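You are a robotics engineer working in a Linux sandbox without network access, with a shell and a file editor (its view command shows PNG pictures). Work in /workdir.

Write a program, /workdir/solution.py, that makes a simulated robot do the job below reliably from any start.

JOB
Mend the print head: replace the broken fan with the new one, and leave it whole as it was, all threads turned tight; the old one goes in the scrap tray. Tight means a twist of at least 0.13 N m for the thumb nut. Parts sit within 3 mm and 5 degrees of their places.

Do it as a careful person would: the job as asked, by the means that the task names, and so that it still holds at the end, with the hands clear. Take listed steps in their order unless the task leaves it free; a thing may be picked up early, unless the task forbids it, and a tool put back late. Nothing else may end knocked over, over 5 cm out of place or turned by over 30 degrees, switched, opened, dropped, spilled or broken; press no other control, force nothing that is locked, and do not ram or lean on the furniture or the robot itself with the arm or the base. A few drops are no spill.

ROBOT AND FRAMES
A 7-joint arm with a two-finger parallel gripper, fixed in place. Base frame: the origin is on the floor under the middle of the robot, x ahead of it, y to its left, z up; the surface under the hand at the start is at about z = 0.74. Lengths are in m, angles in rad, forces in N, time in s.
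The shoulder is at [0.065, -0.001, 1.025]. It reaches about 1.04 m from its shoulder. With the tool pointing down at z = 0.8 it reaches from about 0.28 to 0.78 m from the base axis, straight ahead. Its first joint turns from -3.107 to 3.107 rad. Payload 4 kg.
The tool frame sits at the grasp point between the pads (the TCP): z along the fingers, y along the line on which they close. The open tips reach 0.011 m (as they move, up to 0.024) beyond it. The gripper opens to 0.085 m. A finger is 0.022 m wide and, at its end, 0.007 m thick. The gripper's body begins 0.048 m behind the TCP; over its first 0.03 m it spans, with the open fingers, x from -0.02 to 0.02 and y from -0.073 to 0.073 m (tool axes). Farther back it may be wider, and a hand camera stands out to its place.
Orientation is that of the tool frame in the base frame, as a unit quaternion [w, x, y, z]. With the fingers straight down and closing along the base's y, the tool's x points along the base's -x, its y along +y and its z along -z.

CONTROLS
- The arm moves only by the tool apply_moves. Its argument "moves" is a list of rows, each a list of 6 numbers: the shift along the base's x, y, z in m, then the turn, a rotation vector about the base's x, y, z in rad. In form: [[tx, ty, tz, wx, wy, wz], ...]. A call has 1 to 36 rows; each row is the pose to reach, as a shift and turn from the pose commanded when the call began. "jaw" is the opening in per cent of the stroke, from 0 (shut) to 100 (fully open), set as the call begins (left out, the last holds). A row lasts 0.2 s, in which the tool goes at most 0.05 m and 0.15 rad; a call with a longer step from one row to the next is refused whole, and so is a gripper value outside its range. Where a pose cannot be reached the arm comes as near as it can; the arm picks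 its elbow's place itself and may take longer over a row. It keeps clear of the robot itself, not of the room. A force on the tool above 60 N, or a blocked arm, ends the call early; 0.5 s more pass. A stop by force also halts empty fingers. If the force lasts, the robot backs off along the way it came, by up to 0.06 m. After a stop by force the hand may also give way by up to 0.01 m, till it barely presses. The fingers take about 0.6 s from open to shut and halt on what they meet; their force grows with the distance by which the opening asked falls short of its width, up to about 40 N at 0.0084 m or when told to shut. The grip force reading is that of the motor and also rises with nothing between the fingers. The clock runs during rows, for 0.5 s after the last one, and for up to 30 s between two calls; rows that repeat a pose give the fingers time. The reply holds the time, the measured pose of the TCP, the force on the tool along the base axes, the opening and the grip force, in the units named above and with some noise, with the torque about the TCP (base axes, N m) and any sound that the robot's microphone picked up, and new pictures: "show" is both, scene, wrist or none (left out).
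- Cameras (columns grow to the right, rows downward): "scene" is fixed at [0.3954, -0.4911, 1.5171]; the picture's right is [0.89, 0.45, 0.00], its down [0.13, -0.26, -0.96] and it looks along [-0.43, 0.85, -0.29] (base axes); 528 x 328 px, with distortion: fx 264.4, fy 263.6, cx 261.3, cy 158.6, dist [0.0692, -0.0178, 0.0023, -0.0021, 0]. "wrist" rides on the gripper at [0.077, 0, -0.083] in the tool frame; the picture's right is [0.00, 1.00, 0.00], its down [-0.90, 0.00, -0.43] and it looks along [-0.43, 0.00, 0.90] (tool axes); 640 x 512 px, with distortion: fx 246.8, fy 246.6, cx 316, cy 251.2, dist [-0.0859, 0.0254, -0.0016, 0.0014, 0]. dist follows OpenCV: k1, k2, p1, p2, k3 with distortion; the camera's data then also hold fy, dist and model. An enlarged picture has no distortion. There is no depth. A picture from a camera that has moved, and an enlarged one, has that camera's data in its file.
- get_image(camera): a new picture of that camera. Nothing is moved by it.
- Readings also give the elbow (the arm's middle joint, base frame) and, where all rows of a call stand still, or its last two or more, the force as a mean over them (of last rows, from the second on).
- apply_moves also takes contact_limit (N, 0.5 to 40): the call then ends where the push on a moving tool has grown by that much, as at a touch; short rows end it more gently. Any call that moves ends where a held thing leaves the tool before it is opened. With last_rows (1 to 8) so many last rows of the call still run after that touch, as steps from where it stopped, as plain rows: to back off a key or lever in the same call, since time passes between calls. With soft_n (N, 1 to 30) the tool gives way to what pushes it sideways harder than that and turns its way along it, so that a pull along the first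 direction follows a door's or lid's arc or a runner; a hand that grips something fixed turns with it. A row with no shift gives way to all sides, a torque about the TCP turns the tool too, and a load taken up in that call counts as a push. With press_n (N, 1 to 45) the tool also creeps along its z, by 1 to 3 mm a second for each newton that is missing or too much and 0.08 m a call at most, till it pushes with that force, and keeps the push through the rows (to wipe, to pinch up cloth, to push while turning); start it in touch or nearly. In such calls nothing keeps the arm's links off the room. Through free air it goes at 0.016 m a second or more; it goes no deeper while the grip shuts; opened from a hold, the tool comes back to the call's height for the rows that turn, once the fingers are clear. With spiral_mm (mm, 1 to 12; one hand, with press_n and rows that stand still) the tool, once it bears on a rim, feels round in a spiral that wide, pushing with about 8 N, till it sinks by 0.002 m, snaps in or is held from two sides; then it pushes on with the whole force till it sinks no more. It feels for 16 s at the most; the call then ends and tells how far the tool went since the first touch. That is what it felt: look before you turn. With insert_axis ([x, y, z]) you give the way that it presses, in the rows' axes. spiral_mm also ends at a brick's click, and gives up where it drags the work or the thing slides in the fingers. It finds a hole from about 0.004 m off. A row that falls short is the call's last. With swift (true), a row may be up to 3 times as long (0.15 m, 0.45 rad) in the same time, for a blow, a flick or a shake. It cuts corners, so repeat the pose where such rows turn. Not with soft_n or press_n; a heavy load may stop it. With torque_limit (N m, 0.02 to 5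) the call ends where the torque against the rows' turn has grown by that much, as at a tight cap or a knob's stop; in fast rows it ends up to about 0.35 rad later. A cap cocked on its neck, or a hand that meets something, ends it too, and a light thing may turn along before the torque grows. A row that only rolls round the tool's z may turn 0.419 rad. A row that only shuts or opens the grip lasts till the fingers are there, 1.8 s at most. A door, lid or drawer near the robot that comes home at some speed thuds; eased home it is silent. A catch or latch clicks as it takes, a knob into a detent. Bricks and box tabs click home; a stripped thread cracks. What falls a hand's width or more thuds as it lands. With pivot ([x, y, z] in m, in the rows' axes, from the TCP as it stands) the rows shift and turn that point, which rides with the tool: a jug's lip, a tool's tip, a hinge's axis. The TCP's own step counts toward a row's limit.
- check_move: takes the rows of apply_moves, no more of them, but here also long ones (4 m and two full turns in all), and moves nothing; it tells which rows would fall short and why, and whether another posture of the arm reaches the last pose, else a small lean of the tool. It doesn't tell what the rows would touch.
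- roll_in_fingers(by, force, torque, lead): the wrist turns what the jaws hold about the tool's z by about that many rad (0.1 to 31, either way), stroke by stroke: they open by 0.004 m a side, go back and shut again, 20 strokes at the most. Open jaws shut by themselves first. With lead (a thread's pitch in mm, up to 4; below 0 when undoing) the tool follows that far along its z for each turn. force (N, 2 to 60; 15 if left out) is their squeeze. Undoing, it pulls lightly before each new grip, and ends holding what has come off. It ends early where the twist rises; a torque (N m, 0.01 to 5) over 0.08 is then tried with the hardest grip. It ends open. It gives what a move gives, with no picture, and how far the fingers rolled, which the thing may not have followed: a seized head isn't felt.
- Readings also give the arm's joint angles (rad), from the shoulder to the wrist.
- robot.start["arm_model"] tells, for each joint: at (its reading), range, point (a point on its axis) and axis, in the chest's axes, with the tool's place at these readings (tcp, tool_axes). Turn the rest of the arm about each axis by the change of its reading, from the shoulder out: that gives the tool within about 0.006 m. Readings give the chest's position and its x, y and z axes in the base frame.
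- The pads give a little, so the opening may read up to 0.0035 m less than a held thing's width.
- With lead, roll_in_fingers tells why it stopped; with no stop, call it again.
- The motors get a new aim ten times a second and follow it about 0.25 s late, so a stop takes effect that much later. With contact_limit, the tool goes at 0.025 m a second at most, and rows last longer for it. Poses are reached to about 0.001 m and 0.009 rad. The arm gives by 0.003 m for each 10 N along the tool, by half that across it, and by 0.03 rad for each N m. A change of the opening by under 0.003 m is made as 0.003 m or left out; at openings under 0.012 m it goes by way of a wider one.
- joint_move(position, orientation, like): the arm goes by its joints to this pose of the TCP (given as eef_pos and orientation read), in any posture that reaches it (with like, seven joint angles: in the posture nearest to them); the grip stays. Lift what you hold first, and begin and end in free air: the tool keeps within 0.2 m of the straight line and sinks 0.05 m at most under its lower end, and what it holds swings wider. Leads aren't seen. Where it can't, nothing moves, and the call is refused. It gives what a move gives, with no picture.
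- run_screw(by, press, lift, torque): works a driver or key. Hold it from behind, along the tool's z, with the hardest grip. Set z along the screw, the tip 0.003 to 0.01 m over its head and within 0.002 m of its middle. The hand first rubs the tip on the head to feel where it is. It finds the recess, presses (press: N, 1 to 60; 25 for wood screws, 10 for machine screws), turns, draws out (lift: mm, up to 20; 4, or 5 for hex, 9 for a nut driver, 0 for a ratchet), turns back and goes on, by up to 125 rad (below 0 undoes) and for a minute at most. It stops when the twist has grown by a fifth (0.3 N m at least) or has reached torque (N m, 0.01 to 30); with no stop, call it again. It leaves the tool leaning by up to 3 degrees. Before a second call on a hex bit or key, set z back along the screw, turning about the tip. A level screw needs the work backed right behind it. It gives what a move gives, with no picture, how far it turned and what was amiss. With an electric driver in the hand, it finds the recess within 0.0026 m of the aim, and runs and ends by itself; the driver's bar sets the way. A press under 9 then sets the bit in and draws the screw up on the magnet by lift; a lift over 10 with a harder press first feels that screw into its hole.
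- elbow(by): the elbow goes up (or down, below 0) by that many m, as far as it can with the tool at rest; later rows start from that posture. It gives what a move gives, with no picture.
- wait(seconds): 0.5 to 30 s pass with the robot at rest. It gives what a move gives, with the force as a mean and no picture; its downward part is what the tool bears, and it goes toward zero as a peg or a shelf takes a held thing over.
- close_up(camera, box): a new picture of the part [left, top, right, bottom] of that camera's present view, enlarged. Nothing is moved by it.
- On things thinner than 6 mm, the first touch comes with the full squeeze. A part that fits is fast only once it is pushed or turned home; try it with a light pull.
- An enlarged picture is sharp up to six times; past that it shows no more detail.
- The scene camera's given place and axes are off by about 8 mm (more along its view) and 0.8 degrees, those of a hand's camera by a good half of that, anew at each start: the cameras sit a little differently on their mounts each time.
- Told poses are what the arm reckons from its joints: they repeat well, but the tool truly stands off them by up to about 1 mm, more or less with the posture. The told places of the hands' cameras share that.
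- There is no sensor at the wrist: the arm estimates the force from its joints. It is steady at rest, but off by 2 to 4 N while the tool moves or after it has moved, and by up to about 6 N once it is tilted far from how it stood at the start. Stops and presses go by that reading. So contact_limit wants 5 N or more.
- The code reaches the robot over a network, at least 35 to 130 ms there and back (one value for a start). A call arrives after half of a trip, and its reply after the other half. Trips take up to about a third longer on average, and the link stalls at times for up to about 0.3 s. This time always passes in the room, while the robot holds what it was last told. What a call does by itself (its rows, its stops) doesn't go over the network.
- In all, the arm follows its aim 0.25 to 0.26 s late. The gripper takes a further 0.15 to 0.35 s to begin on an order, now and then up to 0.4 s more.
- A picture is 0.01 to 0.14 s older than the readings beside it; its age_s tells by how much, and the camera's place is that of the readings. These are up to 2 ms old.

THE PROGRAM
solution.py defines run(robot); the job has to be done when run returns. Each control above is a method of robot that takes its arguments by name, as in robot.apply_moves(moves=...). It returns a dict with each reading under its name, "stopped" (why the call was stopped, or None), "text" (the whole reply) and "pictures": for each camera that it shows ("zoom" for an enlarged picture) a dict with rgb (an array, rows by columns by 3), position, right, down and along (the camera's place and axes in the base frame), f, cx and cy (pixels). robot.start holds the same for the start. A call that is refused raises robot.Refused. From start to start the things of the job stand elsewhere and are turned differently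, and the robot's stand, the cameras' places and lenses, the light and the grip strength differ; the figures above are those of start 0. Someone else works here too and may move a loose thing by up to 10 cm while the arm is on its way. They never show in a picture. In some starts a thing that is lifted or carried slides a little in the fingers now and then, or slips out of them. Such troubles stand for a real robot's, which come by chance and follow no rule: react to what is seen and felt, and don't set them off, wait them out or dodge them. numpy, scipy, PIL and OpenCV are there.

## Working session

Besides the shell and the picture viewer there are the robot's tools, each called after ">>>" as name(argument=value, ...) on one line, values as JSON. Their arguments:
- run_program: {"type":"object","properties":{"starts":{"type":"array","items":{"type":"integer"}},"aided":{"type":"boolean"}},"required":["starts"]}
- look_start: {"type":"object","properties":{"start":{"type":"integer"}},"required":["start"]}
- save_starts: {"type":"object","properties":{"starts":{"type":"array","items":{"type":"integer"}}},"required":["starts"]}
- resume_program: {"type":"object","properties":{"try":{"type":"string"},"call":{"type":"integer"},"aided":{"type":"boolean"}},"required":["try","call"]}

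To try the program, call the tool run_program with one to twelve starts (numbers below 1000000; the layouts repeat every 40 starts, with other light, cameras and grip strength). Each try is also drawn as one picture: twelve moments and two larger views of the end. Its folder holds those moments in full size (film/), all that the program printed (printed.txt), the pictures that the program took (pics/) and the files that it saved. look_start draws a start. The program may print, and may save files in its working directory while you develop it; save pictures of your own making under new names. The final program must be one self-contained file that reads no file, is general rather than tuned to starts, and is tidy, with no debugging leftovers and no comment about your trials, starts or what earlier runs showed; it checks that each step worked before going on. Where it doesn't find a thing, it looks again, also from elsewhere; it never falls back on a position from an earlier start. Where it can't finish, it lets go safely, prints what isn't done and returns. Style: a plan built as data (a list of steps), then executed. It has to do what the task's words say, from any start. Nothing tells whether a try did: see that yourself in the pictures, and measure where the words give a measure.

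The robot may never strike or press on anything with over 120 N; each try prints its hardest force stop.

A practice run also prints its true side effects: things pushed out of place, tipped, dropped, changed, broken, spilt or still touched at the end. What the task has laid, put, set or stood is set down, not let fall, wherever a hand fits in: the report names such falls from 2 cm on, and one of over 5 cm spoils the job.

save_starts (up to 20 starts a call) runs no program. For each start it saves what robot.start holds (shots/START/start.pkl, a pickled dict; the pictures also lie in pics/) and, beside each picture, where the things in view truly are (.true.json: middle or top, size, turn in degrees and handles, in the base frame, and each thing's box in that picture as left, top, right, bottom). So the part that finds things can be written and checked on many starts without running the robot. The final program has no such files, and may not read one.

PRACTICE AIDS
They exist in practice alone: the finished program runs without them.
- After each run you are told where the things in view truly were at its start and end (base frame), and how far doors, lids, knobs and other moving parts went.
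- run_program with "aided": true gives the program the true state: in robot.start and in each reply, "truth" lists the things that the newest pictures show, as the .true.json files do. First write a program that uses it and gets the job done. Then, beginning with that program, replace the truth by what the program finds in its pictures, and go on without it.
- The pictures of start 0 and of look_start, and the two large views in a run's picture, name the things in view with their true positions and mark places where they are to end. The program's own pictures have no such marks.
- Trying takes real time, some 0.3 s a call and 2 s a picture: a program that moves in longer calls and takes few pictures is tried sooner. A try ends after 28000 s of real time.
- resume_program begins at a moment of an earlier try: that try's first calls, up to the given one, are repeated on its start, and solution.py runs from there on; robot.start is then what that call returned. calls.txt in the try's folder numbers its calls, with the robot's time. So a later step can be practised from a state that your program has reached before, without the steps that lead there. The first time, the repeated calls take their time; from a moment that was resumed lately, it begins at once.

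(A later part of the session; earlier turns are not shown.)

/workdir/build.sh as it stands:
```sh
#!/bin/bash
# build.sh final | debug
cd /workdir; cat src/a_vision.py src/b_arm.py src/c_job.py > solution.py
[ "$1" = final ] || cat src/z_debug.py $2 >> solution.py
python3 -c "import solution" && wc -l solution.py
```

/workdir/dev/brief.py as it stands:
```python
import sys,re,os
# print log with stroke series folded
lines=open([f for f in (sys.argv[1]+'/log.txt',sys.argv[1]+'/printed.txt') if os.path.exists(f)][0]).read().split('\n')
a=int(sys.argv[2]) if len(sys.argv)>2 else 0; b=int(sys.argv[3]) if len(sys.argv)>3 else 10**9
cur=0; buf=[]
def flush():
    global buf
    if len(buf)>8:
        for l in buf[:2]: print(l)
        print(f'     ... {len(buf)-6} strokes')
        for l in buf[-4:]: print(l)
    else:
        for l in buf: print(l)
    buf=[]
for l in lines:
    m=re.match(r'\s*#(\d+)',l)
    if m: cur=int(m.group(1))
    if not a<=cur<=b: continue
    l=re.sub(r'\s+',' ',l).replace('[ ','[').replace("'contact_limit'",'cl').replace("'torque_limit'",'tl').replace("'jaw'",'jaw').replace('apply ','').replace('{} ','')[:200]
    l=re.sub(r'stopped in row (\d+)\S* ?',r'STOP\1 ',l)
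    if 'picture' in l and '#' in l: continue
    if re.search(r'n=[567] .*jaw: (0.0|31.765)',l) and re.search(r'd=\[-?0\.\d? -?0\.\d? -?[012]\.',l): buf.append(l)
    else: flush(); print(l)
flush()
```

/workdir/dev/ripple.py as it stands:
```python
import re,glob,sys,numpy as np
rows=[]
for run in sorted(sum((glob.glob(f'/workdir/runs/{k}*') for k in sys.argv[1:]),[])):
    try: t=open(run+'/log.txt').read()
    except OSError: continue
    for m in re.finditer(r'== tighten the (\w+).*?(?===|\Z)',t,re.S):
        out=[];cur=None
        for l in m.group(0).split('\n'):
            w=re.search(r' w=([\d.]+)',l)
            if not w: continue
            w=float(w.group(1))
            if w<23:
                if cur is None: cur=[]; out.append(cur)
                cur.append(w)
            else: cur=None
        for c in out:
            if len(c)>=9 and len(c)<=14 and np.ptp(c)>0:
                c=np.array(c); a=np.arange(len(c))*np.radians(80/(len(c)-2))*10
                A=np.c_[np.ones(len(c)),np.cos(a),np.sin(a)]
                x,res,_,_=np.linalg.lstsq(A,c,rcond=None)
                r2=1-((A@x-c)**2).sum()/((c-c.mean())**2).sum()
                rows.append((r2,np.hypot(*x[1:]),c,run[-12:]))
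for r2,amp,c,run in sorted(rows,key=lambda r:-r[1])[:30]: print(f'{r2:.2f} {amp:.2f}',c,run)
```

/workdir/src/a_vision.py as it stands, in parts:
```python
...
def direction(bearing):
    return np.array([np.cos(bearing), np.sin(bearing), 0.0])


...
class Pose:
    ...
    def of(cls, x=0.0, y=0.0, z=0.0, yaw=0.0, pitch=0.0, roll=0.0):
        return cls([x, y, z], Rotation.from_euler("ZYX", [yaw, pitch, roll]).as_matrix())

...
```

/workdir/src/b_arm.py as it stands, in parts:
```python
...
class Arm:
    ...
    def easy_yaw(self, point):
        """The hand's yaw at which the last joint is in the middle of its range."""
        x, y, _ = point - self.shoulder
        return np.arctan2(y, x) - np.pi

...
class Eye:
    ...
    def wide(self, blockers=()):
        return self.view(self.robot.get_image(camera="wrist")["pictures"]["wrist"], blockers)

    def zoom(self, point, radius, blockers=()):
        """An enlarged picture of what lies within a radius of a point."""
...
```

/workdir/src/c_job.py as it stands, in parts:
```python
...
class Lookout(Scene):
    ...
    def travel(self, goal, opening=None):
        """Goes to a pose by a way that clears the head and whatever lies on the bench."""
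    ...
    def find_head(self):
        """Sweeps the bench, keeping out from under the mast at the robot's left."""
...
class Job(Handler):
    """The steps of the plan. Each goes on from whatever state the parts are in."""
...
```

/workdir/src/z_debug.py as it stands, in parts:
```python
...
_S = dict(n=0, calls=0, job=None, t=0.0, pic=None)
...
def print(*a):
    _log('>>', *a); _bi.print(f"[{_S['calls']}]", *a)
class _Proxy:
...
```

>>> run_program(starts=[21,32,37,16,17,25], aided=true)

```text
start 21: the program ran to its end; ended at 1114 s after 604 calls; force stops 0; side effects: none; picture: runs/025_start21/film.png
truly, at the start (base frame, m): new fan middle [0.359, 0.76, 0.747], turned -72.0 degrees; fan guard middle [0.551, 0.424, 0.807], turned -45.0 degrees; thumb nut middle [0.523, 0.424, 0.809], turned -45.0 degrees; thumb nut middle [0.58, 0.424, 0.809], turned -45.0 degrees; broken fan middle [0.551, 0.424, 0.791], turned -45.0 degrees; scrap tray top [0.401, 0.562, 0.744], turned 76.0 degrees
truly, at the end (base frame, m): new fan middle [0.551, 0.425, 0.791], turned 45.0 degrees; fan guard middle [0.551, 0.425, 0.807], turned -135.0 degrees; thumb nut middle [0.523, 0.424, 0.809], turned -29.0 degrees; thumb nut middle [0.58, 0.424, 0.809], turned 101.0 degrees; broken fan middle [0.401, 0.562, 0.751], turned 41.0 degrees; scrap tray top [0.401, 0.562, 0.744], turned 76.0 degrees; scrap tray middle [0.401, 0.562, 0.754], turned 76.0 degrees
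[282] put the fan guard back: the guard did not come up in the fingers
[604] The print head is mended.

start 32: the program ran to its end; ended at 903 s after 514 calls; force stops 0; side effects: none; picture: runs/025_start32/film.png
truly, at the start (base frame, m): new fan middle [0.24, 0.731, 0.747], turned 135.0 degrees; fan guard middle [0.552, 0.424, 0.807], turned -45.0 degrees; thumb nut middle [0.523, 0.424, 0.809], turned -45.0 degrees; thumb nut middle [0.58, 0.424, 0.809], turned -45.0 degrees; broken fan middle [0.552, 0.424, 0.791], turned -45.0 degrees; scrap tray top [0.368, 0.645, 0.744], turned -22.0 degrees
truly, at the end (base frame, m): new fan middle [0.552, 0.424, 0.791], turned 135.0 degrees; fan guard middle [0.552, 0.424, 0.807], turned -44.0 degrees; thumb nut middle [0.523, 0.424, 0.809], turned -31.0 degrees; thumb nut middle [0.58, 0.424, 0.809], turned 10.0 degrees; broken fan middle [0.367, 0.647, 0.751], turned 6.0 degrees; scrap tray top [0.368, 0.645, 0.744], turned -22.0 degrees; print head leaflet middle [0.651, 0.677, 0.873], turned -48.0 degrees; scrap tray middle [0.368, 0.645, 0.754], turned -22.0 degrees
[514] The print head is mended.

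start 37: the program ran to its end; ended at 925 s after 540 calls; force stops 0; side effects: none; picture: runs/025_start37/film.png
truly, at the start (base frame, m): new fan middle [0.299, 0.625, 0.747], turned 55.0 degrees; fan guard middle [0.551, 0.424, 0.807], turned -45.0 degrees; thumb nut middle [0.523, 0.424, 0.809], turned -45.0 degrees; thumb nut middle [0.58, 0.424, 0.809], turned -45.0 degrees; broken fan middle [0.551, 0.424, 0.791], turned -45.0 degrees; scrap tray top [0.213, 0.721, 0.744], turned -11.0 degrees; scrap tray middle [0.213, 0.721, 0.754], turned -11.0 degrees
truly, at the end (base frame, m): new fan middle [0.552, 0.425, 0.791], turned 136.0 degrees; fan guard middle [0.551, 0.424, 0.807], turned -44.0 degrees; thumb nut middle [0.523, 0.424, 0.809], turned -132.0 degrees; thumb nut middle [0.58, 0.424, 0.809], turned -131.0 degrees; broken fan middle [0.214, 0.721, 0.751], turned -45.0 degrees; scrap tray top [0.213, 0.721, 0.744], turned -11.0 degrees; print head leaflet middle [0.686, 0.709, 0.873], turned -37.0 degrees
[540] The print head is mended.

start 16: the program ran to its end; ended at 919 s after 544 calls; force stops 0; side effects: none; picture: runs/025_start16/film.png
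truly, at the start (base frame, m): new fan middle [0.161, 0.563, 0.747], turned 87.0 degrees; fan guard middle [0.551, 0.283, 0.807], turned -45.0 degrees; thumb nut middle [0.523, 0.283, 0.809], turned -45.0 degrees; thumb nut middle [0.58, 0.283, 0.809], turned -45.0 degrees; broken fan middle [0.551, 0.283, 0.791], turned -45.0 degrees; scrap tray top [0.361, 0.441, 0.744], turned -124.0 degrees; scrap tray middle [0.361, 0.441, 0.754], turned -124.0 degrees
truly, at the end (base frame, m): new fan middle [0.551, 0.283, 0.791], turned 46.0 degrees; fan guard middle [0.552, 0.282, 0.807], turned -45.0 degrees; thumb nut middle [0.523, 0.283, 0.809], turned 81.0 degrees; thumb nut middle [0.58, 0.283, 0.809], turned 46.0 degrees; broken fan middle [0.361, 0.441, 0.751], turned 24.0 degrees; scrap tray top [0.361, 0.441, 0.744], turned -124.0 degrees; scrap tray middle [0.361, 0.441, 0.754], turned -124.0 degrees; print head leaflet middle [0.632, 0.535, 0.873], turned -30.0 degrees
[544] The print head is mended.

start 17: the program ran to its end; ended at 856 s after 470 calls; force stops 0; side effects: none; picture: runs/025_start17/film.png
truly, at the start (base frame, m): new fan middle [0.225, 0.541, 0.747], turned -123.0 degrees; fan guard middle [0.551, 0.283, 0.807], turned -45.0 degrees; thumb nut middle [0.523, 0.283, 0.809], turned -45.0 degrees; thumb nut middle [0.58, 0.283, 0.809], turned -45.0 degrees; broken fan middle [0.551, 0.283, 0.791], turned -45.0 degrees; scrap tray top [0.343, 0.395, 0.744], turned -113.0 degrees; scrap tray middle [0.343, 0.395, 0.754], turned -113.0 degrees; print head leaflet middle [0.52, 0.666, 0.873], turned -37.0 degrees
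truly, at the end (base frame, m): new fan middle [0.552, 0.284, 0.791], turned -135.0 degrees; fan guard middle [0.551, 0.284, 0.807], turned -45.0 degrees; thumb nut middle [0.523, 0.283, 0.809], turned -37.0 degrees; thumb nut middle [0.58, 0.283, 0.809], turned -5.0 degrees; broken fan middle [0.344, 0.395, 0.751], turned -79.0 degrees; scrap tray top [0.344, 0.395, 0.744], turned -113.0 degrees; scrap tray middle [0.344, 0.395, 0.754], turned -113.0 degrees; print head leaflet middle [0.52, 0.666, 0.873], turned -37.0 degrees
[470] The print head is mended.

start 25: the program ran to its end; ended at 955 s after 576 calls; force stops 0; side effects: none; picture: runs/025_start25/film.png
truly, at the start (base frame, m): new fan middle [0.021, 0.6, 0.747], turned 162.0 degrees; fan guard middle [0.41, 0.354, 0.807], turned -45.0 degrees; thumb nut middle [0.382, 0.354, 0.809], turned -45.0 degrees; thumb nut middle [0.438, 0.354, 0.809], turned -45.0 degrees; broken fan middle [0.41, 0.354, 0.791], turned -45.0 degrees; scrap tray top [0.25, 0.463, 0.744], turned 66.0 degrees
truly, at the end (base frame, m): new fan middle [0.41, 0.354, 0.791], turned 134.0 degrees; fan guard middle [0.41, 0.354, 0.807], turned -46.0 degrees; thumb nut middle [0.382, 0.354, 0.809], turned -98.0 degrees; thumb nut middle [0.438, 0.354, 0.809], turned -173.0 degrees; broken fan middle [0.25, 0.463, 0.751], turned -79.0 degrees; scrap tray top [0.25, 0.463, 0.744], turned 66.0 degrees; scrap tray middle [0.25, 0.463, 0.754], turned 66.0 degrees
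[576] The print head is mended.
```

```bash
cd /workdir; ls pics | head -50; ls -la runs/004_start0/pics | head -30; python3 dev/ripple.py 025; cat dev/tight.py; cat runs/025_start21/printed.txt | head
```

```text
a.png
b.png
c.png
d.png
m0.png
m1.png
m2.png
m3.png
total 6384
drwxr-xr-x 2 agent agent   4096 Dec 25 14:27 .
drwxr-xr-x 4 agent agent   4096 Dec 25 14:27 ..
-rw-r--r-- 1 agent agent    277 Jan  1  1970 000_scene.json
-rw-r--r-- 1 agent agent 284268 Jan  1  1970 000_scene.png
-rw-r--r-- 1 agent agent    272 Jan  1  1970 000_wrist.json
-rw-r--r-- 1 agent agent 416803 Jan  1  1970 000_wrist.png
-rw-r--r-- 1 agent agent    277 Jan  1  1970 002_wrist.json
-rw-r--r-- 1 agent agent 448136 Jan  1  1970 002_wrist.png
-rw-r--r-- 1 agent agent    199 Jan  1  1970 003_zoom.json
-rw-r--r-- 1 agent agent 390383 Jan  1  1970 003_zoom.png
-rw-r--r-- 1 agent agent    197 Jan  1  1970 004_zoom.json
-rw-r--r-- 1 agent agent 364591 Jan  1  1970 004_zoom.png
-rw-r--r-- 1 agent agent    198 Jan  1  1970 005_zoom.json
-rw-r--r-- 1 agent agent 398565 Jan  1  1970 005_zoom.png
-rw-r--r-- 1 agent agent    275 Jan  1  1970 009_wrist.json
-rw-r--r-- 1 agent agent 395846 Jan  1  1970 009_wrist.png
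-rw-r--r-- 1 agent agent    197 Jan  1  1970 010_zoom.json
-rw-r--r-- 1 agent agent 368965 Jan  1  1970 010_zoom.png
-rw-r--r-- 1 agent agent    280 Jan  1  1970 012_wrist.json
-rw-r--r-- 1 agent agent 420995 Jan  1  1970 012_wrist.png
-rw-r--r-- 1 agent agent    199 Jan  1  1970 013_zoom.json
-rw-r--r-- 1 agent agent 418229 Jan  1  1970 013_zoom.png
-rw-r--r-- 1 agent agent    276 Jan  1  1970 016_wrist.json
-rw-r--r-- 1 agent agent 414818 Jan  1  1970 016_wrist.png
-rw-r--r-- 1 agent agent    198 Jan  1  1970 017_zoom.json
-rw-r--r-- 1 agent agent 416304 Jan  1  1970 017_zoom.png
-rw-r--r-- 1 agent agent    276 Jan  1  1970 019_wrist.json
-rw-r--r-- 1 agent agent 399863 Jan  1  1970 019_wrist.png
-rw-r--r-- 1 agent agent    199 Jan  1  1970 020_zoom.json
0.69 0.57 [20.2 20.2 20.2 19.4 19.1 19.1 19.4 20.2 20.2 19.4 19.1 19.4 20.2 20.2] /025_start37
0.73 0.52 [19.1 19.1 19.1 19.7 20.  20.  19.7 18.8 19.7 20.  20.  19.7 19.1 19.1] /025_start17
0.89 0.50 [19.2 19.2 19.6 20.  20.  19.6 18.8 19.6 20.  20.  19.6 19.2 19.2 19.6] /025_start32
0.51 0.49 [20.2 20.2 20.2 19.4 19.1 19.1 19.4 20.2 20.2 19.4 19.1 19.1 19.4 20.2] /025_start37
0.91 0.48 [19.2 19.2 19.5 20.  20.  19.5 18.9 19.5 20.  20.  19.5 19.2 19.2 19.5] /025_start25
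0.85 0.47 [19.7 19.7 19.1 19.1 19.7 20.  20.  19.1 19.1 19.7 20.  20.  19.7 19.1] /025_start17
0.73 0.45 [19.5 19.5 20.  20.  19.5 18.7 19.5 19.5 20.  20.  19.2 19.2 19.5 20. ] /025_start16
0.84 0.39 [19.5 19.5 20.  20.  19.5 19.2 19.2 19.5 20.  20.  19.5 19.2 19.5 20. ] /025_start25
0.78 0.39 [19.5 19.5 19.5 20.  20.  19.2 19.2 19.5 20.  20.  19.5 19.2 19.2 19.5] /025_start21
0.84 0.38 [19.6 19.6 20.  20.  19.6 19.2 19.6 20.  20.  19.6 19.2 19.2 19.6 20. ] /025_start32
0.78 0.36 [19.5 19.5 19.2 19.2 19.5 20.  19.5 19.2 19.2 19.5 20.  20.  19.5 19.2] /025_start21
0.70 0.34 [19.5 19.5 20.  20.  19.5 19.2 19.2 19.5 20.  20.  19.5 19.2 19.5 19.5] /025_start16
0.51 0.31 [19.2 19.2 19.5 20.  20.  19.5 18.9 19.5 19.5 19.5 19.5 19.5 19.5 20. ] /025_start25
0.30 0.27 [19.2 19.2 19.5 20.  20.  20.  20.  20.  20.  20.  20.  19.5 19.5 19.2] /025_start25
0.19 0.26 [19.4 19.1 19.1 19.1 19.1 18.7 19.1 19.1 19.1 19.1 19.1 19.4 20.2 20.2] /025_start37
0.15 0.23 [19.4 19.4 19.1 19.1 19.1 19.1 18.7 19.1 19.1 19.1 19.1 19.4 20.2 20.2] /025_start37
0.18 0.21 [19.2 19.2 18.8 18.8 18.8 18.8 19.2 19.2 19.2 19.2 19.2 19.6 19.6 20. ] /025_start32
0.12 0.18 [19.2 19.2 18.7 18.7 18.7 18.7 18.7 19.2 19.2 19.2 19.2 19.2 19.5 20. ] /025_start21
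0.14 0.18 [19.2 19.2 18.8 18.8 18.8 18.8 18.8 19.2 19.2 19.2 19.2 19.2 19.6 20. ] /025_start32
0.11 0.16 [19.5 19.5 19.2 19.2 19.2 19.2 18.7 19.2 19.2 19.2 19.2 19.5 20.  20. ] /025_start21
0.11 0.15 [19.2 19.2 19.2 19.2 19.2 19.2 18.7 19.2 19.2 19.2 19.2 19.5 20.  20. ] /025_start16
0.04 0.13 [20.  20.  20.  19.5 19.2 19.2 19.5 20.  20.  19.5 19.2 19.2 18.7 18.7] /025_start21
0.13 0.11 [19.5 19.5 19.5 19.5 19.5 19.5 19.5 19.5 19.5 19.5 19.5 20.  20.  20. ] /025_start16
0.12 0.11 [19.2 19.2 19.2 19.2 19.2 19.2 19.2 19.2 19.2 19.2 19.2 19.5 19.5 20. ] /025_start25
0.02 0.07 [19.7 19.7 19.7 19.7 19.7 19.1 19.1 19.1 18.8 19.1 19.1 19.1 19.1 19.7] /025_start17
0.10 0.07 [19.5 19.5 19.2 19.2 19.2 19.2 19.2 19.2 19.2 19.5 19.5 19.5 19.5 19.5] /025_start25
0.00 0.02 [18.9 18.9 18.9 19.2 19.2 19.2 19.2 19.2 19.2 19.2 19.2 19.5 19.5 19.5] /025_start25
import sys,re,glob
for run in sorted(glob.glob(f'runs/{sys.argv[1]}*')):
    t=open(run+'/log.txt').read()
    for m in re.finditer(r'== tighten the (\w+).*?(?===|\Z)',t,re.S):
        body=m.group(0); out=[]; cur=None
        for l in body.split('\n'):
            w=re.search(r' w=([\d.]+)',l)
            if not w: continue
            w=float(w.group(1))
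            if w<23:
                if cur is None: cur=[]; out.append(cur)
                cur.append(w)
            else: cur=None
        lo=min([min(c) for c in out]) if out else 0
        z=re.findall(r'NUT share=\S+ \[.*? ([\d.]+) *\]',body)
        print(run[5:],m.group(1),z,lo,' '.join(''.join(str(round((w-lo)/0.38)) for w in c) for c in out))
[282] put the fan guard back: the guard did not come up in the fingers
[604] The print head is mended.
```

View /workdir/runs/025_start17/film.png

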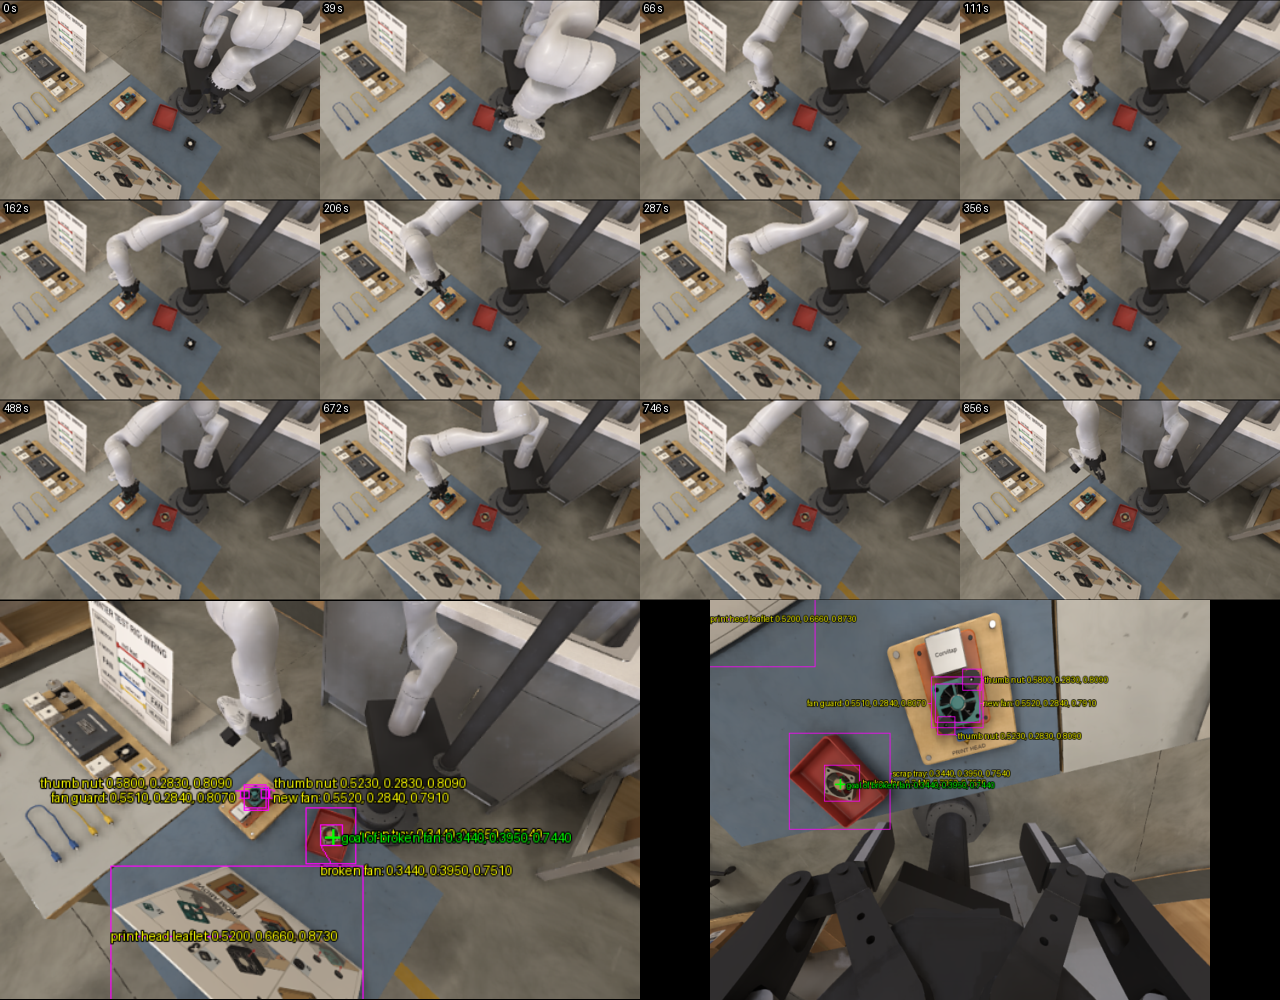

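```bash
cd /workdir && python3 - <<'EOF'
import cv2,glob,numpy as np
fs=sorted(glob.glob('runs/004_start0/pics/*zoom.png'))+sorted(glob.glob('runs/002_start1/pics/*zoom.png'))
print(fs)
ims=[cv2.resize(cv2.imread(f),(320,256)) for f in fs[:20]]
while len(ims)%5: ims.append(ims[0]*0)
cv2.imwrite('pics/a.png',np.vstack([np.hstack(ims[i:i+5]) for i in range(0,len(ims),5)]))
EOF
python3 dev/brief.py runs/025_start21 270 330
```

```text
['runs/004_start0/pics/003_zoom.png', 'runs/004_start0/pics/004_zoom.png', 'runs/004_start0/pics/005_zoom.png', 'runs/004_start0/pics/010_zoom.png', 'runs/004_start0/pics/013_zoom.png', 'runs/004_start0/pics/017_zoom.png', 'runs/004_start0/pics/020_zoom.png', 'runs/004_start0/pics/024_zoom.png']
 #270 580s n=14 d=[0. 0. -36.7] {cl: 6} -> [-0.2 -0.4 67.6] w=49.9 F=[0.4, -0.4, 2.4] Tz=0.13 j3=0.2 j5=-0.2 j6=1.2 j7=0.2 STOP14 the force on the tool changed by as much 
 #271 581s n=2 d=[0. 0. 0.] {jaw: np.float64(68.235)} -> [-0.2 -0.4 67.5] w=58.8 F=[0.4, -0.4, 1.9] Tz=0.12 j3=0.2 j5=-0.2 j6=1.2 j7=0.2 
 #272 583s n=5 d=[-0.1 -0.2 48. ] -> [-0.2 -0.8 115.5] w=58.8 F=[0.4, -2.0, -0.1] Tz=-0.06 j3=0.2 j5=-0.2 j6=1.3 j7=0.2 
 fit v037 NEW_FAN share=0.94 [-0.1 0. 44.4] yaw=179.8 tilt=0.1
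== put the fan guard back (t=583, call 273)
 grasp guard w=14 yaw-easy=-1.31 pitch=-0.00 roll=0.00 part tilt=0.00
 #274 587s n=18 d=[-313.8 229.1 -38. ] {jaw: np.float64(26.471)} -> [-384.6 -59.4 77.2] w=22.9 F=[0.9, -0.9, 1.1] Tz=-0.07 j3=0.4 j5=-0.4 j6=1.3 j7=-1.2 
 fit v038 GUARD share=0.89 [-384.2 -59.6 0.4] yaw=-0.4 tilt=0.0
 fit v038 GUARD share=0.89 [-384.2 -59.6 0.4] yaw=-0.4 tilt=0.0
 #276 589s n=7 d=[0. -0.2 -27.8] {cl: 12} -> [-383.9 -59.2 49.4] w=22.9 F=[-0.5, -2.0, 2.7] Tz=0.1 j3=0.4 j5=-0.4 j6=1.3 j7=-1.1 
 #277 590s n=2 d=[-0.2 -0. 0.1] {cl: 12} -> [-383.9 -59.1 49.8] w=22.9 F=[-0.3, -1.1, 2.8] Tz=0.02 j3=0.4 j5=-0.4 j6=1.3 j7=-1.1 
 #278 591s n=2 d=[-0.2 -0.1 -0.1] {cl: 12} -> [-384.3 -59.8 49.3] w=22.9 F=[0.3, -1.9, 1.3] Tz=0.01 j3=0.4 j5=-0.4 j6=1.3 j7=-1.1 
 #279 593s n=6 d=[-0. 0. -20.] {cl: 8} -> [-384.1 -60. 28.9] w=22.9 F=[0.8, -2.1, 1.2] Tz=0.12 j3=0.4 j5=-0.4 j6=1.2 j7=-1.1 
 #280 595s n=2 d=[0. 0. 0.] {jaw: 0.0} -> [-384.3 -60. 30.1] w=0.0 F=[2.2, -2.2, 0.6] Tz=0.02 j3=0.4 j5=-0.4 j6=1.2 j7=-1.1 
 #281 596s n=2 d=[0. 0. 0.] {jaw: np.float64(26.471)} -> [-384.2 -60. 30.1] w=22.9 F=[2.2, -2.2, 0.6] Tz=0.02 j3=0.4 j5=-0.4 j6=1.2 j7=-1.1 
 #282 598s n=5 d=[0. 0. 48.] -> [-383.9 -59.8 77.7] w=22.9 F=[1.3, -2.1, 1.2] Tz=-0.06 j3=0.4 j5=-0.4 j6=1.3 j7=-1.2 
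>> put the fan guard back: the guard did not come up in the fingers
 #283 599s n=4 d=[0. 0. 20.] -> [-384.3 -59.8 97.8] w=22.9 F=[0.2, -2.1, -0.6] Tz=-0.04 j3=0.4 j5=-0.4 j6=1.4 j7=-1.2 
 #284 602s n=13 d=[-10.4 -38.4 122.5] {jaw: 100.0} -> [-364.1 -93.7 220.1] w=85.3 F=[0.7, -3.3, 1.6] Tz=-0.1 j3=0.2 j5=-0.1 j6=1.5 j7=0.1 
 glimpse v040 GUARD at [-461.9 0. 3. ] share=0.93 merit=64 [-460.5 0.1 2.7] yaw=92.9 tilt=1.3
 glimpse v041 GUARD at [-11.3 -39.7 40.7] share=0.54 merit=8 [-17.5 -22. 36.3] yaw=84.7 tilt=10.6
 #288 609s n=13 d=[-5. 120.6 -135.6] {jaw: 100.0} -> [-453.5 -12.2 84.3] w=85.3 F=[0.9, -1.6, 1.1] Tz=0.08 j3=0.4 j5=-0.4 j6=1.2 j7=-1.2 
 #290 612s n=12 d=[0.1 -0.1 0. ] {jaw: 100.0} -> [-453. -12.7 83.6] w=85.3 F=[1.1, -0.4, 1.8] Tz=0.11 j3=0.2 j5=-0.2 j6=1.2 j7=0.2 
 #291 615s n=11 d=[0.1 -0.1 0. ] {jaw: 100.0} -> [-452.8 -12.2 84.5] w=85.3 F=[0.3, -0.2, 1.5] Tz=0.05 j3=-0.0 j5=0.0 j6=1.2 j7=1.3 
 examine [40, 42, 43] GUARD share=0.89 merit=178 [-461. 0.6 0.6] yaw=93.1 tilt=0.1 centre=[-461. 0.6 3.6] | truth [(array([-460.4, 1.1, 8. ]), 0)]
 grasp guard w=14 yaw-easy=0.28 pitch=0.20 roll=0.00 part tilt=0.00
 #293 619s n=11 d=[3.9 1.4 -6.5] {jaw: np.float64(26.471)} -> [-451.4 -8.6 78.6] w=22.1 F=[1.4, -0.2, 2.2] Tz=-0.1 j3=0.1 j5=-0.2 j6=1.2 j7=0.4 
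 fit v044 GUARD share=0.89 [-460.9 0.7 0.5] yaw=93.2 tilt=0.1
 fit v044 GUARD share=0.89 [-460.9 0.7 0.5] yaw=93.2 tilt=0.1
 #295 621s n=7 d=[-0. 5.7 -27.2] {cl: 12} -> [-455. -4.9 50.5] w=22.1 F=[-0.3, -1.8, 1.2] Tz=0.01 j3=0.1 j5=-0.2 j6=1.2 j7=0.4 
 #296 622s n=2 d=[0.1 0.2 0.2] {cl: 12} -> [-455. -4.9 50.9] w=22.1 F=[-0.4, -1.7, 1.2] Tz=0.0 j3=0.1 j5=-0.2 j6=1.2 j7=0.4 
 #297 623s n=2 d=[0.1 0.2 0. ] {cl: 12} -> [-455. -4.5 50.9] w=22.1 F=[1.9, -1.1, 2.0] Tz=-0.06 j3=0.1 j5=-0.2 j6=1.2 j7=0.4 
 #298 625s n=6 d=[-0.2 3.9 -19.6] {cl: 8} -> [-458.7 -1.3 31.5] w=22.1 F=[1.5, -0.5, 2.1] Tz=0.2 j3=0.1 j5=-0.2 j6=1.2 j7=0.4 
 #299 626s n=2 d=[0. 0. 0.] {jaw: 0.0} -> [-458.6 -1.3 31.6] w=14.3 F=[1.9, -1.4, 1.2] Tz=0.16 j3=0.1 j5=-0.2 j6=1.1 j7=0.4 
 #300 628s n=4 d=[0. 0. 10.] {cl: 20} -> [-457.8 -0.5 41.5] w=14.3 F=[0.6, -1.5, 1.0] Tz=-0.11 j3=0.1 j5=-0.2 j6=1.2 j7=0.4 
 putting guard at [-408. -68. 0.] yaw-easy=-1.34 pitch=0.20 part tilt=0.00
 #301 632s n=16 d=[-14.2 -82.1 44.1] -> [-409.8 -70. 85.6] w=14.3 F=[0.7, 1.0, 1.8] Tz=-0.24 j3=0.6 j5=-0.3 j6=1.3 j7=-1.3 
 fit v046 GUARD share=0.88 [-408.1 -66.9 53.5] yaw=0.3 tilt=1.7 in hand [3.3 -1. -32.1] tilt=13.6 (was [3.2 0.1 -31.1])
 fit v046 GUARD share=0.82 [-408.2 -67. 53.2] yaw=0.3 tilt=2.0 in hand [3.5 -1. -32.4] tilt=13.9 (was [3.2 0.1 -31.1])
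 fit v046 GUARD share=0.88 [-408.1 -66.9 53.6] yaw=0.3 tilt=1.8 in hand [3.3 -1. -32.1] tilt=13.7 (was [3.2 0.1 -31.1])
 putting guard at [-408. -68. 0.] yaw-easy=-1.34 pitch=0.24 part tilt=0.01
 #304 633s elbow n=1 d=[0. 0. 0.] {'by': 0.4} -> [-410. -70. 85.6] w=14.3 F=[-0.1, -0.6, 0.2] Tz=-0.1 j3=0.5 j5=-0.2 j6=1.2 j7=-1.3 
 #305 635s n=3 d=[-1.5 -1. -34.2] -> [-410.8 -71. 51.1] w=14.3 F=[0.1, 0.1, 1.7] Tz=0.03 j3=0.5 j5=-0.2 j6=1.2 j7=-1.3 
 #306 637s n=10 d=[0. 0. -24.] {cl: 6} -> [-411. -70.6 31.5] w=14.3 F=[0.9, 0.9, 1.6] Tz=-0.04 j3=0.5 j5=-0.2 j6=1.1 j7=-1.3 STOP10 the force on the tool changed by as much 
 #307 639s n=2 d=[0. 0. 0.] {jaw: 16.824} -> [-410.8 -70.6 31.4] w=14.3 F=[1.0, 0.9, 1.0] Tz=-0.04 j3=0.5 j5=-0.2 j6=1.1 j7=-1.3 
 #308 641s n=2 d=[0. 0. 0.] {jaw: np.float64(26.471)} -> [-410.8 -70.6 31.4] w=22.4 F=[1.1, 0.9, 1.0] Tz=-0.03 j3=0.5 j5=-0.2 j6=1.1 j7=-1.3 
 #309 642s n=5 d=[-11.3 -0. 46.6] -> [-418.8 -78.8 78.4] w=22.4 F=[0.8, -0.9, 0.3] Tz=-0.31 j3=0.5 j5=-0.2 j6=1.2 j7=-1.3 
 fit v047 GUARD share=0.89 [-407.9 -66.9 1.1] yaw=-0.1 tilt=0.1
 fit v047 GUARD share=0.89 [-407.9 -66.9 1.1] yaw=-0.1 tilt=0.1
 grasp guard w=14 yaw-easy=-1.34 pitch=-0.00 roll=0.00 part tilt=0.00
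 #311 644s elbow n=1 d=[0. 0. 0.] {'by': 0.4} -> [-418.8 -78.5 78.5] w=22.4 F=[1.2, -0.7, 1.1] Tz=-0.21 j3=0.3 j5=-0.0 j6=1.2 j7=-1.4 
 #312 645s n=3 d=[15.9 0.6 -0.2] {jaw: np.float64(26.471)} -> [-408. -66.6 77.2] w=22.4 F=[0.8, -1.7, 0.2] Tz=-0.16 j3=0.2 j5=-0.2 j6=1.3 j7=-1.3 
 fit v048 GUARD share=0.89 [-408.1 -67. 0.7] yaw=-0.1 tilt=0.0
 fit v048 GUARD share=0.89 [-408.1 -67. 0.7] yaw=-0.1 tilt=0.0
 #314 647s n=7 d=[-0.3 -0.1 -27.9] {cl: 12} -> [-408.2 -67.4 49.4] w=22.4 F=[0.8, -1.4, 1.3] Tz=0.21 j3=0.2 j5=-0.2 j6=1.3 j7=-1.3 
 #315 649s n=5 d=[-0. -0. -20.] {cl: 8} -> [-408.2 -67.1 29.7] w=22.4 F=[-1.4, -1.8, 0.7] Tz=0.17 j3=0.2 j5=-0.2 j6=1.2 j7=-1.3 
 #316 650s n=2 d=[0. 0. 0.] {jaw: 0.0} -> [-408.2 -67.1 29.9] w=14.3 F=[-0.6, -2.1, 1.2] Tz=0.13 j3=0.2 j5=-0.2 j6=1.2 j7=-1.3 
 #317 652s n=4 d=[0. 0. 10.] {cl: 20} -> [-407.6 -67.5 39.9] w=14.3 F=[0.3, -0.8, -1.4] Tz=-0.34 j3=0.2 j5=-0.2 j6=1.2 j7=-1.3 
 #318 656s n=20 d=[336.7 -240.1 74.2] -> [0.1 -0.3 113.8] w=14.3 F=[0.6, -2.6, 1.9] Tz=0.0 j3=0.1 j5=-0.1 j6=1.3 j7=-0.6 
 fit v049 GUARD share=0.71 [-1.1 0.1 81.1] yaw=0.4 tilt=1.0 in hand [0.5 -1.3 -32.7] tilt=1.0 (was [-0.2 -0.1 -29.2])
 fit v049 GUARD share=0.73 [-1.1 0.2 81.3] yaw=0.4 tilt=1.2 in hand [0.4 -1.3 -32.5] tilt=1.2 (was [-0.2 -0.1 -29.2])
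 fit v049 GUARD share=0.73 [-1.1 0.2 81.3] yaw=0.4 tilt=1.2 in hand [0.4 -1.3 -32.5] tilt=1.2 (was [-0.2 -0.1 -29.2])
 #320 658s n=2 d=[1.1 -1.4 -4.5] {cl: 12} -> [2. -0.5 109. ] w=14.3 F=[-0.4, -1.7, 1.7] Tz=0.05 j3=0.1 j5=-0.1 j6=1.3 j7=-0.6 
 #321 660s n=9 d=[0. 0. -21.7] {cl: 6} -> [1.4 0.2 92.4] w=14.3 F=[-0.9, -0.9, 2.4] Tz=0.12 j3=0.1 j5=-0.1 j6=1.2 j7=-0.6 STOP9 the force on the tool changed by as much a 
 #322 662s n=2 d=[0. 0. 0.] {jaw: np.float64(26.471)} -> [1.4 0.4 92.4] w=23.1 F=[-0.6, -0.8, 1.9] Tz=0.12 j3=0.1 j5=-0.1 j6=1.2 j7=-0.6 
 #323 664s n=5 d=[0.5 -0.4 48. ] -> [2.6 -0.1 140.4] w=23.1 F=[0.0, -1.0, 0.8] Tz=-0.14 j3=0.1 j5=-0.1 j6=1.3 j7=-0.6 
 fit v050 GUARD share=0.93 [0.3 0.3 58.7] yaw=-0.1 tilt=1.6
== screw on the front thumb nut (t=664, call 324)
 grasp front nut w=19 yaw-easy=1.07 pitch=-0.00 roll=-0.00 part tilt=0.00
 #325 668s n=17 d=[-142.9 18.3 -66.2] {jaw: np.float64(32.235)} -> [-112.2 -87. 74.1] w=27.3 F=[0.7, -0.2, 1.2] Tz=0.0 j3=-0.3 j5=0.3 j6=1.0 j7=0.9 
 fit v051 NUT share=1.00 [-112.2 -87.2 0.5] yaw=-18.9 tilt=0.0
 fit v051 NUT share=1.00 [-112.2 -87.2 0.6] yaw=-17.3 tilt=0.0
 #327 670s n=7 d=[0. 0.2 -27.8] {cl: 12} -> [-112.5 -87.7 45.9] w=27.3 F=[1.5, -0.5, 1.4] Tz=0.17 j3=-0.3 j5=0.3 j6=0.9 j7=0.9 
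 #328 671s n=2 d=[0.2 0.1 0.2] {cl: 12} -> [-112.5 -87.6 46.3] w=27.3 F=[1.5, -0.5, 1.4] Tz=0.16 j3=-0.3 j5=0.3 j6=0.9 j7=0.9 
 #329 672s n=2 d=[0.2 0. 0. ] {cl: 12} -> [-112.3 -86.9 45.8] w=27.3 F=[1.4, -0.7, 1.6] Tz=0.11 j3=-0.3 j5=0.3 j6=0.9 j7=0.9 
 #330 674s n=6 d=[0. -0. -20.] {cl: 8} -> [-112. -86.5 26.5] w=27.3 F=[0.4, -0.6, 2.6] Tz=0.18 j3=-0.3 j5=0.3 j6=0.9 j7=0.9 
```

View /workdir/pics/a.png

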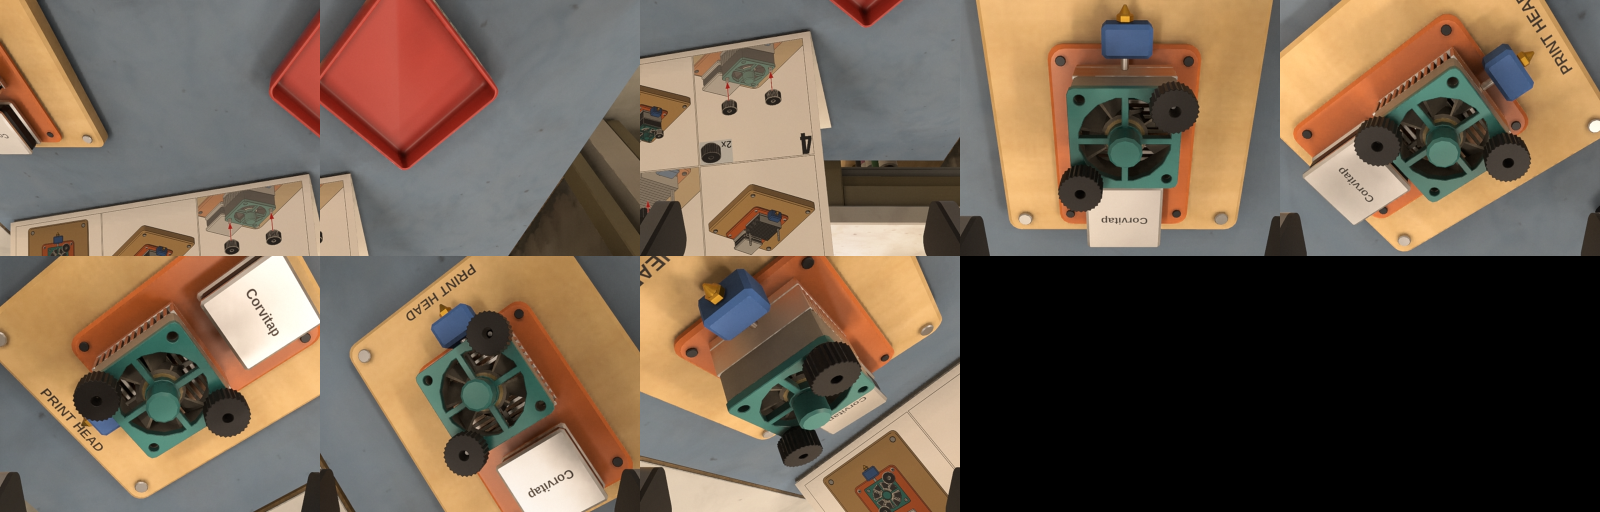

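```bash
cd /workdir && cat > dev/leaf.py <<'EOF'

def run(robot):
    _S.update(n=0, calls=0, job=None, t=0.0)
    job = Job(_Proxy(robot))
    job.find_head()
    c = np.array([0.52, 0.666, 0.873])
    p = np.array([0.36, 0.45, 1.04])
    job.travel(Pose.of(*p, job.arm.easy_yaw(p) + np.pi * 0.9, 0.3))
    job.eye.wide()
    for k in (-1, 0, 1):
        job.eye.zoom(c + k * 0.12 * direction(np.radians(-37)), 0.11)
EOF
./build.sh debug dev/leaf.py
```

```text
1753 solution.py
```

>>> run_program(starts=[17], aided=true)

```text
start 17: the program ran to its end; ended at 20 s after 13 calls; force stops 0; side effects: none; picture: runs/026_start17/film.png
truly, at the start (base frame, m): new fan middle [0.225, 0.541, 0.747], turned -123.0 degrees; fan guard middle [0.551, 0.283, 0.807], turned -45.0 degrees; thumb nut middle [0.523, 0.283, 0.809], turned -45.0 degrees; thumb nut middle [0.58, 0.283, 0.809], turned -45.0 degrees; broken fan middle [0.551, 0.283, 0.791], turned -45.0 degrees; scrap tray top [0.343, 0.395, 0.744], turned -113.0 degrees; scrap tray middle [0.343, 0.395, 0.754], turned -113.0 degrees; print head leaflet middle [0.52, 0.666, 0.873], turned -37.0 degrees
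truly, at the end (base frame, m): new fan middle [0.225, 0.541, 0.747], turned -123.0 degrees; fan guard middle [0.551, 0.283, 0.807], turned -45.0 degrees; thumb nut middle [0.523, 0.283, 0.809], turned -45.0 degrees; thumb nut middle [0.58, 0.283, 0.809], turned -45.0 degrees; broken fan middle [0.551, 0.283, 0.791], turned -45.0 degrees; scrap tray top [0.343, 0.395, 0.744], turned -113.0 degrees; scrap tray middle [0.343, 0.395, 0.754], turned -113.0 degrees; print head leaflet middle [0.52, 0.666, 0.873], turned -37.0 degrees
```

```bash
cd /workdir && python3 - <<'EOF'
import cv2,glob,numpy as np
fs=sorted(glob.glob('runs/026_start17/pics/*.png'))[-4:]
ims=[cv2.resize(cv2.imread(f),(640,512)) for f in fs]
cv2.imwrite('pics/a.png',np.vstack([np.hstack(ims[i:i+2]) for i in range(0,4,2)]))
EOF
```

```text
(no output)
```

View /workdir/pics/a.png

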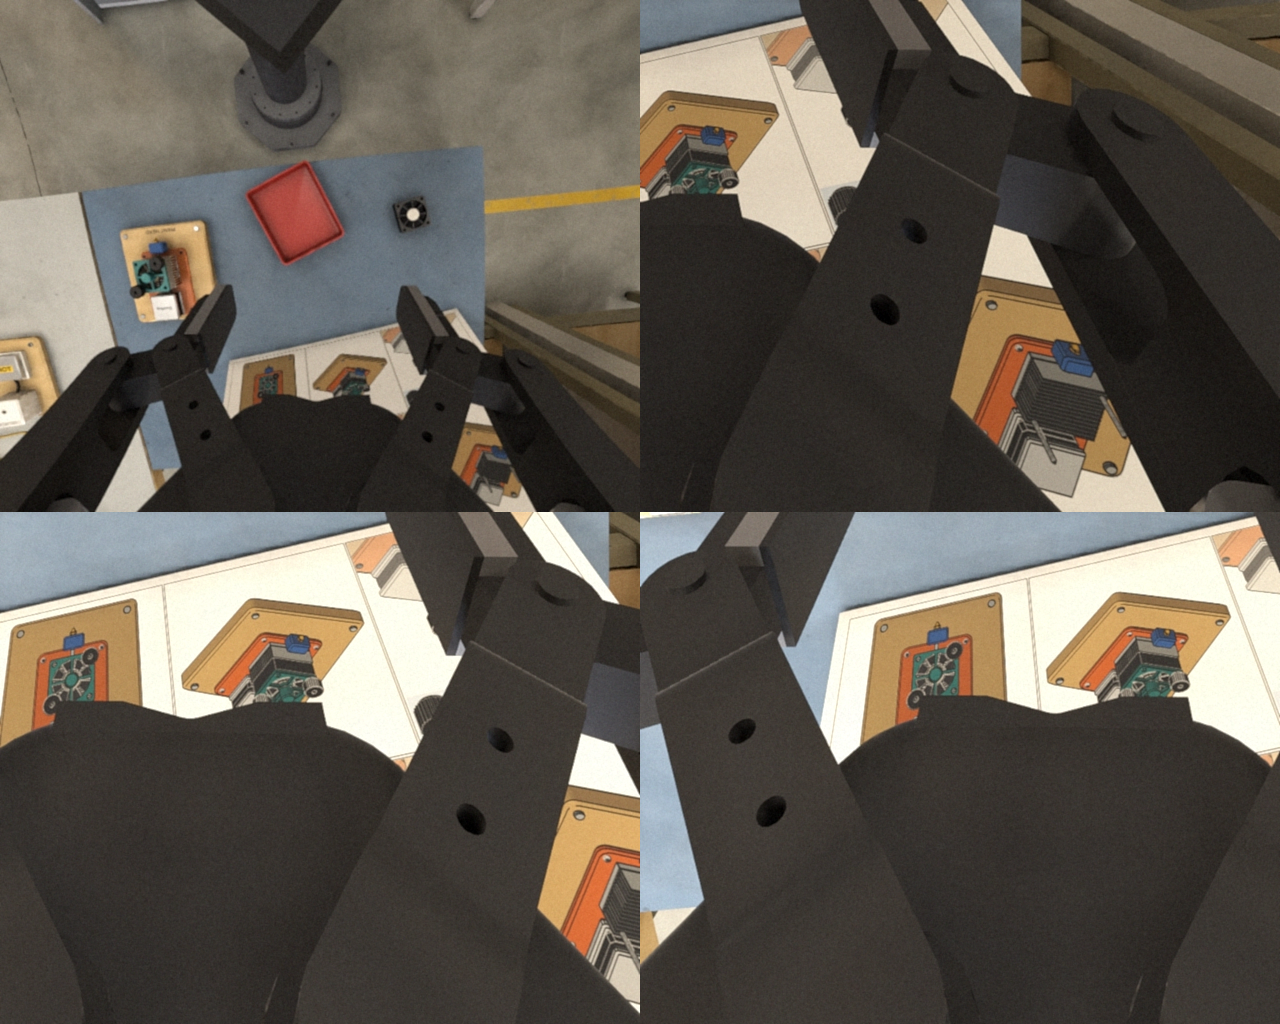

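```bash
cd /workdir && cat > dev/leaf.py <<'EOF'

def run(robot):
    _S.update(n=0, calls=0, job=None, t=0.0)
    job = Job(_Proxy(robot))
    job.find_head()
    c = np.array([0.52, 0.666, 0.873])
    p = np.array([0.37, 0.45, 1.0])
    job.travel(Pose.of(*p, job.arm.easy_yaw(p), 0.0))
    job.travel(Pose.of(*p, job.arm.easy_yaw(p), 1.0))
    job.eye.wide()
    for k in (-1, 0, 1):
        job.eye.zoom(c + k * 0.12 * direction(np.radians(-37)), 0.11)
EOF
./build.sh debug dev/leaf.py
```

```text
1754 solution.py
```

>>> run_program(starts=[17], aided=true)

```text
start 17: the program ran to its end; ended at 19 s after 13 calls; force stops 0; side effects: none; picture: runs/027_start17/film.png
truly, at the start (base frame, m): new fan middle [0.225, 0.541, 0.747], turned -123.0 degrees; fan guard middle [0.551, 0.283, 0.807], turned -45.0 degrees; thumb nut middle [0.523, 0.283, 0.809], turned -45.0 degrees; thumb nut middle [0.58, 0.283, 0.809], turned -45.0 degrees; broken fan middle [0.551, 0.283, 0.791], turned -45.0 degrees; scrap tray top [0.343, 0.395, 0.744], turned -113.0 degrees; scrap tray middle [0.343, 0.395, 0.754], turned -113.0 degrees; print head leaflet middle [0.52, 0.666, 0.873], turned -37.0 degrees
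truly, at the end (base frame, m): new fan middle [0.225, 0.541, 0.747], turned -123.0 degrees; fan guard middle [0.551, 0.283, 0.807], turned -45.0 degrees; thumb nut middle [0.523, 0.283, 0.809], turned -45.0 degrees; thumb nut middle [0.58, 0.283, 0.809], turned -45.0 degrees; broken fan middle [0.551, 0.283, 0.791], turned -45.0 degrees; scrap tray top [0.343, 0.395, 0.744], turned -113.0 degrees; scrap tray middle [0.343, 0.395, 0.754], turned -113.0 degrees; print head leaflet middle [0.52, 0.666, 0.873], turned -37.0 degrees
```

```bash
cd /workdir && python3 - <<'EOF'
import cv2,glob,numpy as np
fs=sorted(glob.glob('runs/027_start17/pics/*.png'))[-4:]
ims=[cv2.resize(cv2.imread(f),(640,512))[::-1,::-1] for f in fs]
cv2.imwrite('pics/a.png',np.vstack([np.hstack(ims[i:i+2]) for i in range(0,4,2)]))
EOF
```

```text
(no output)
```

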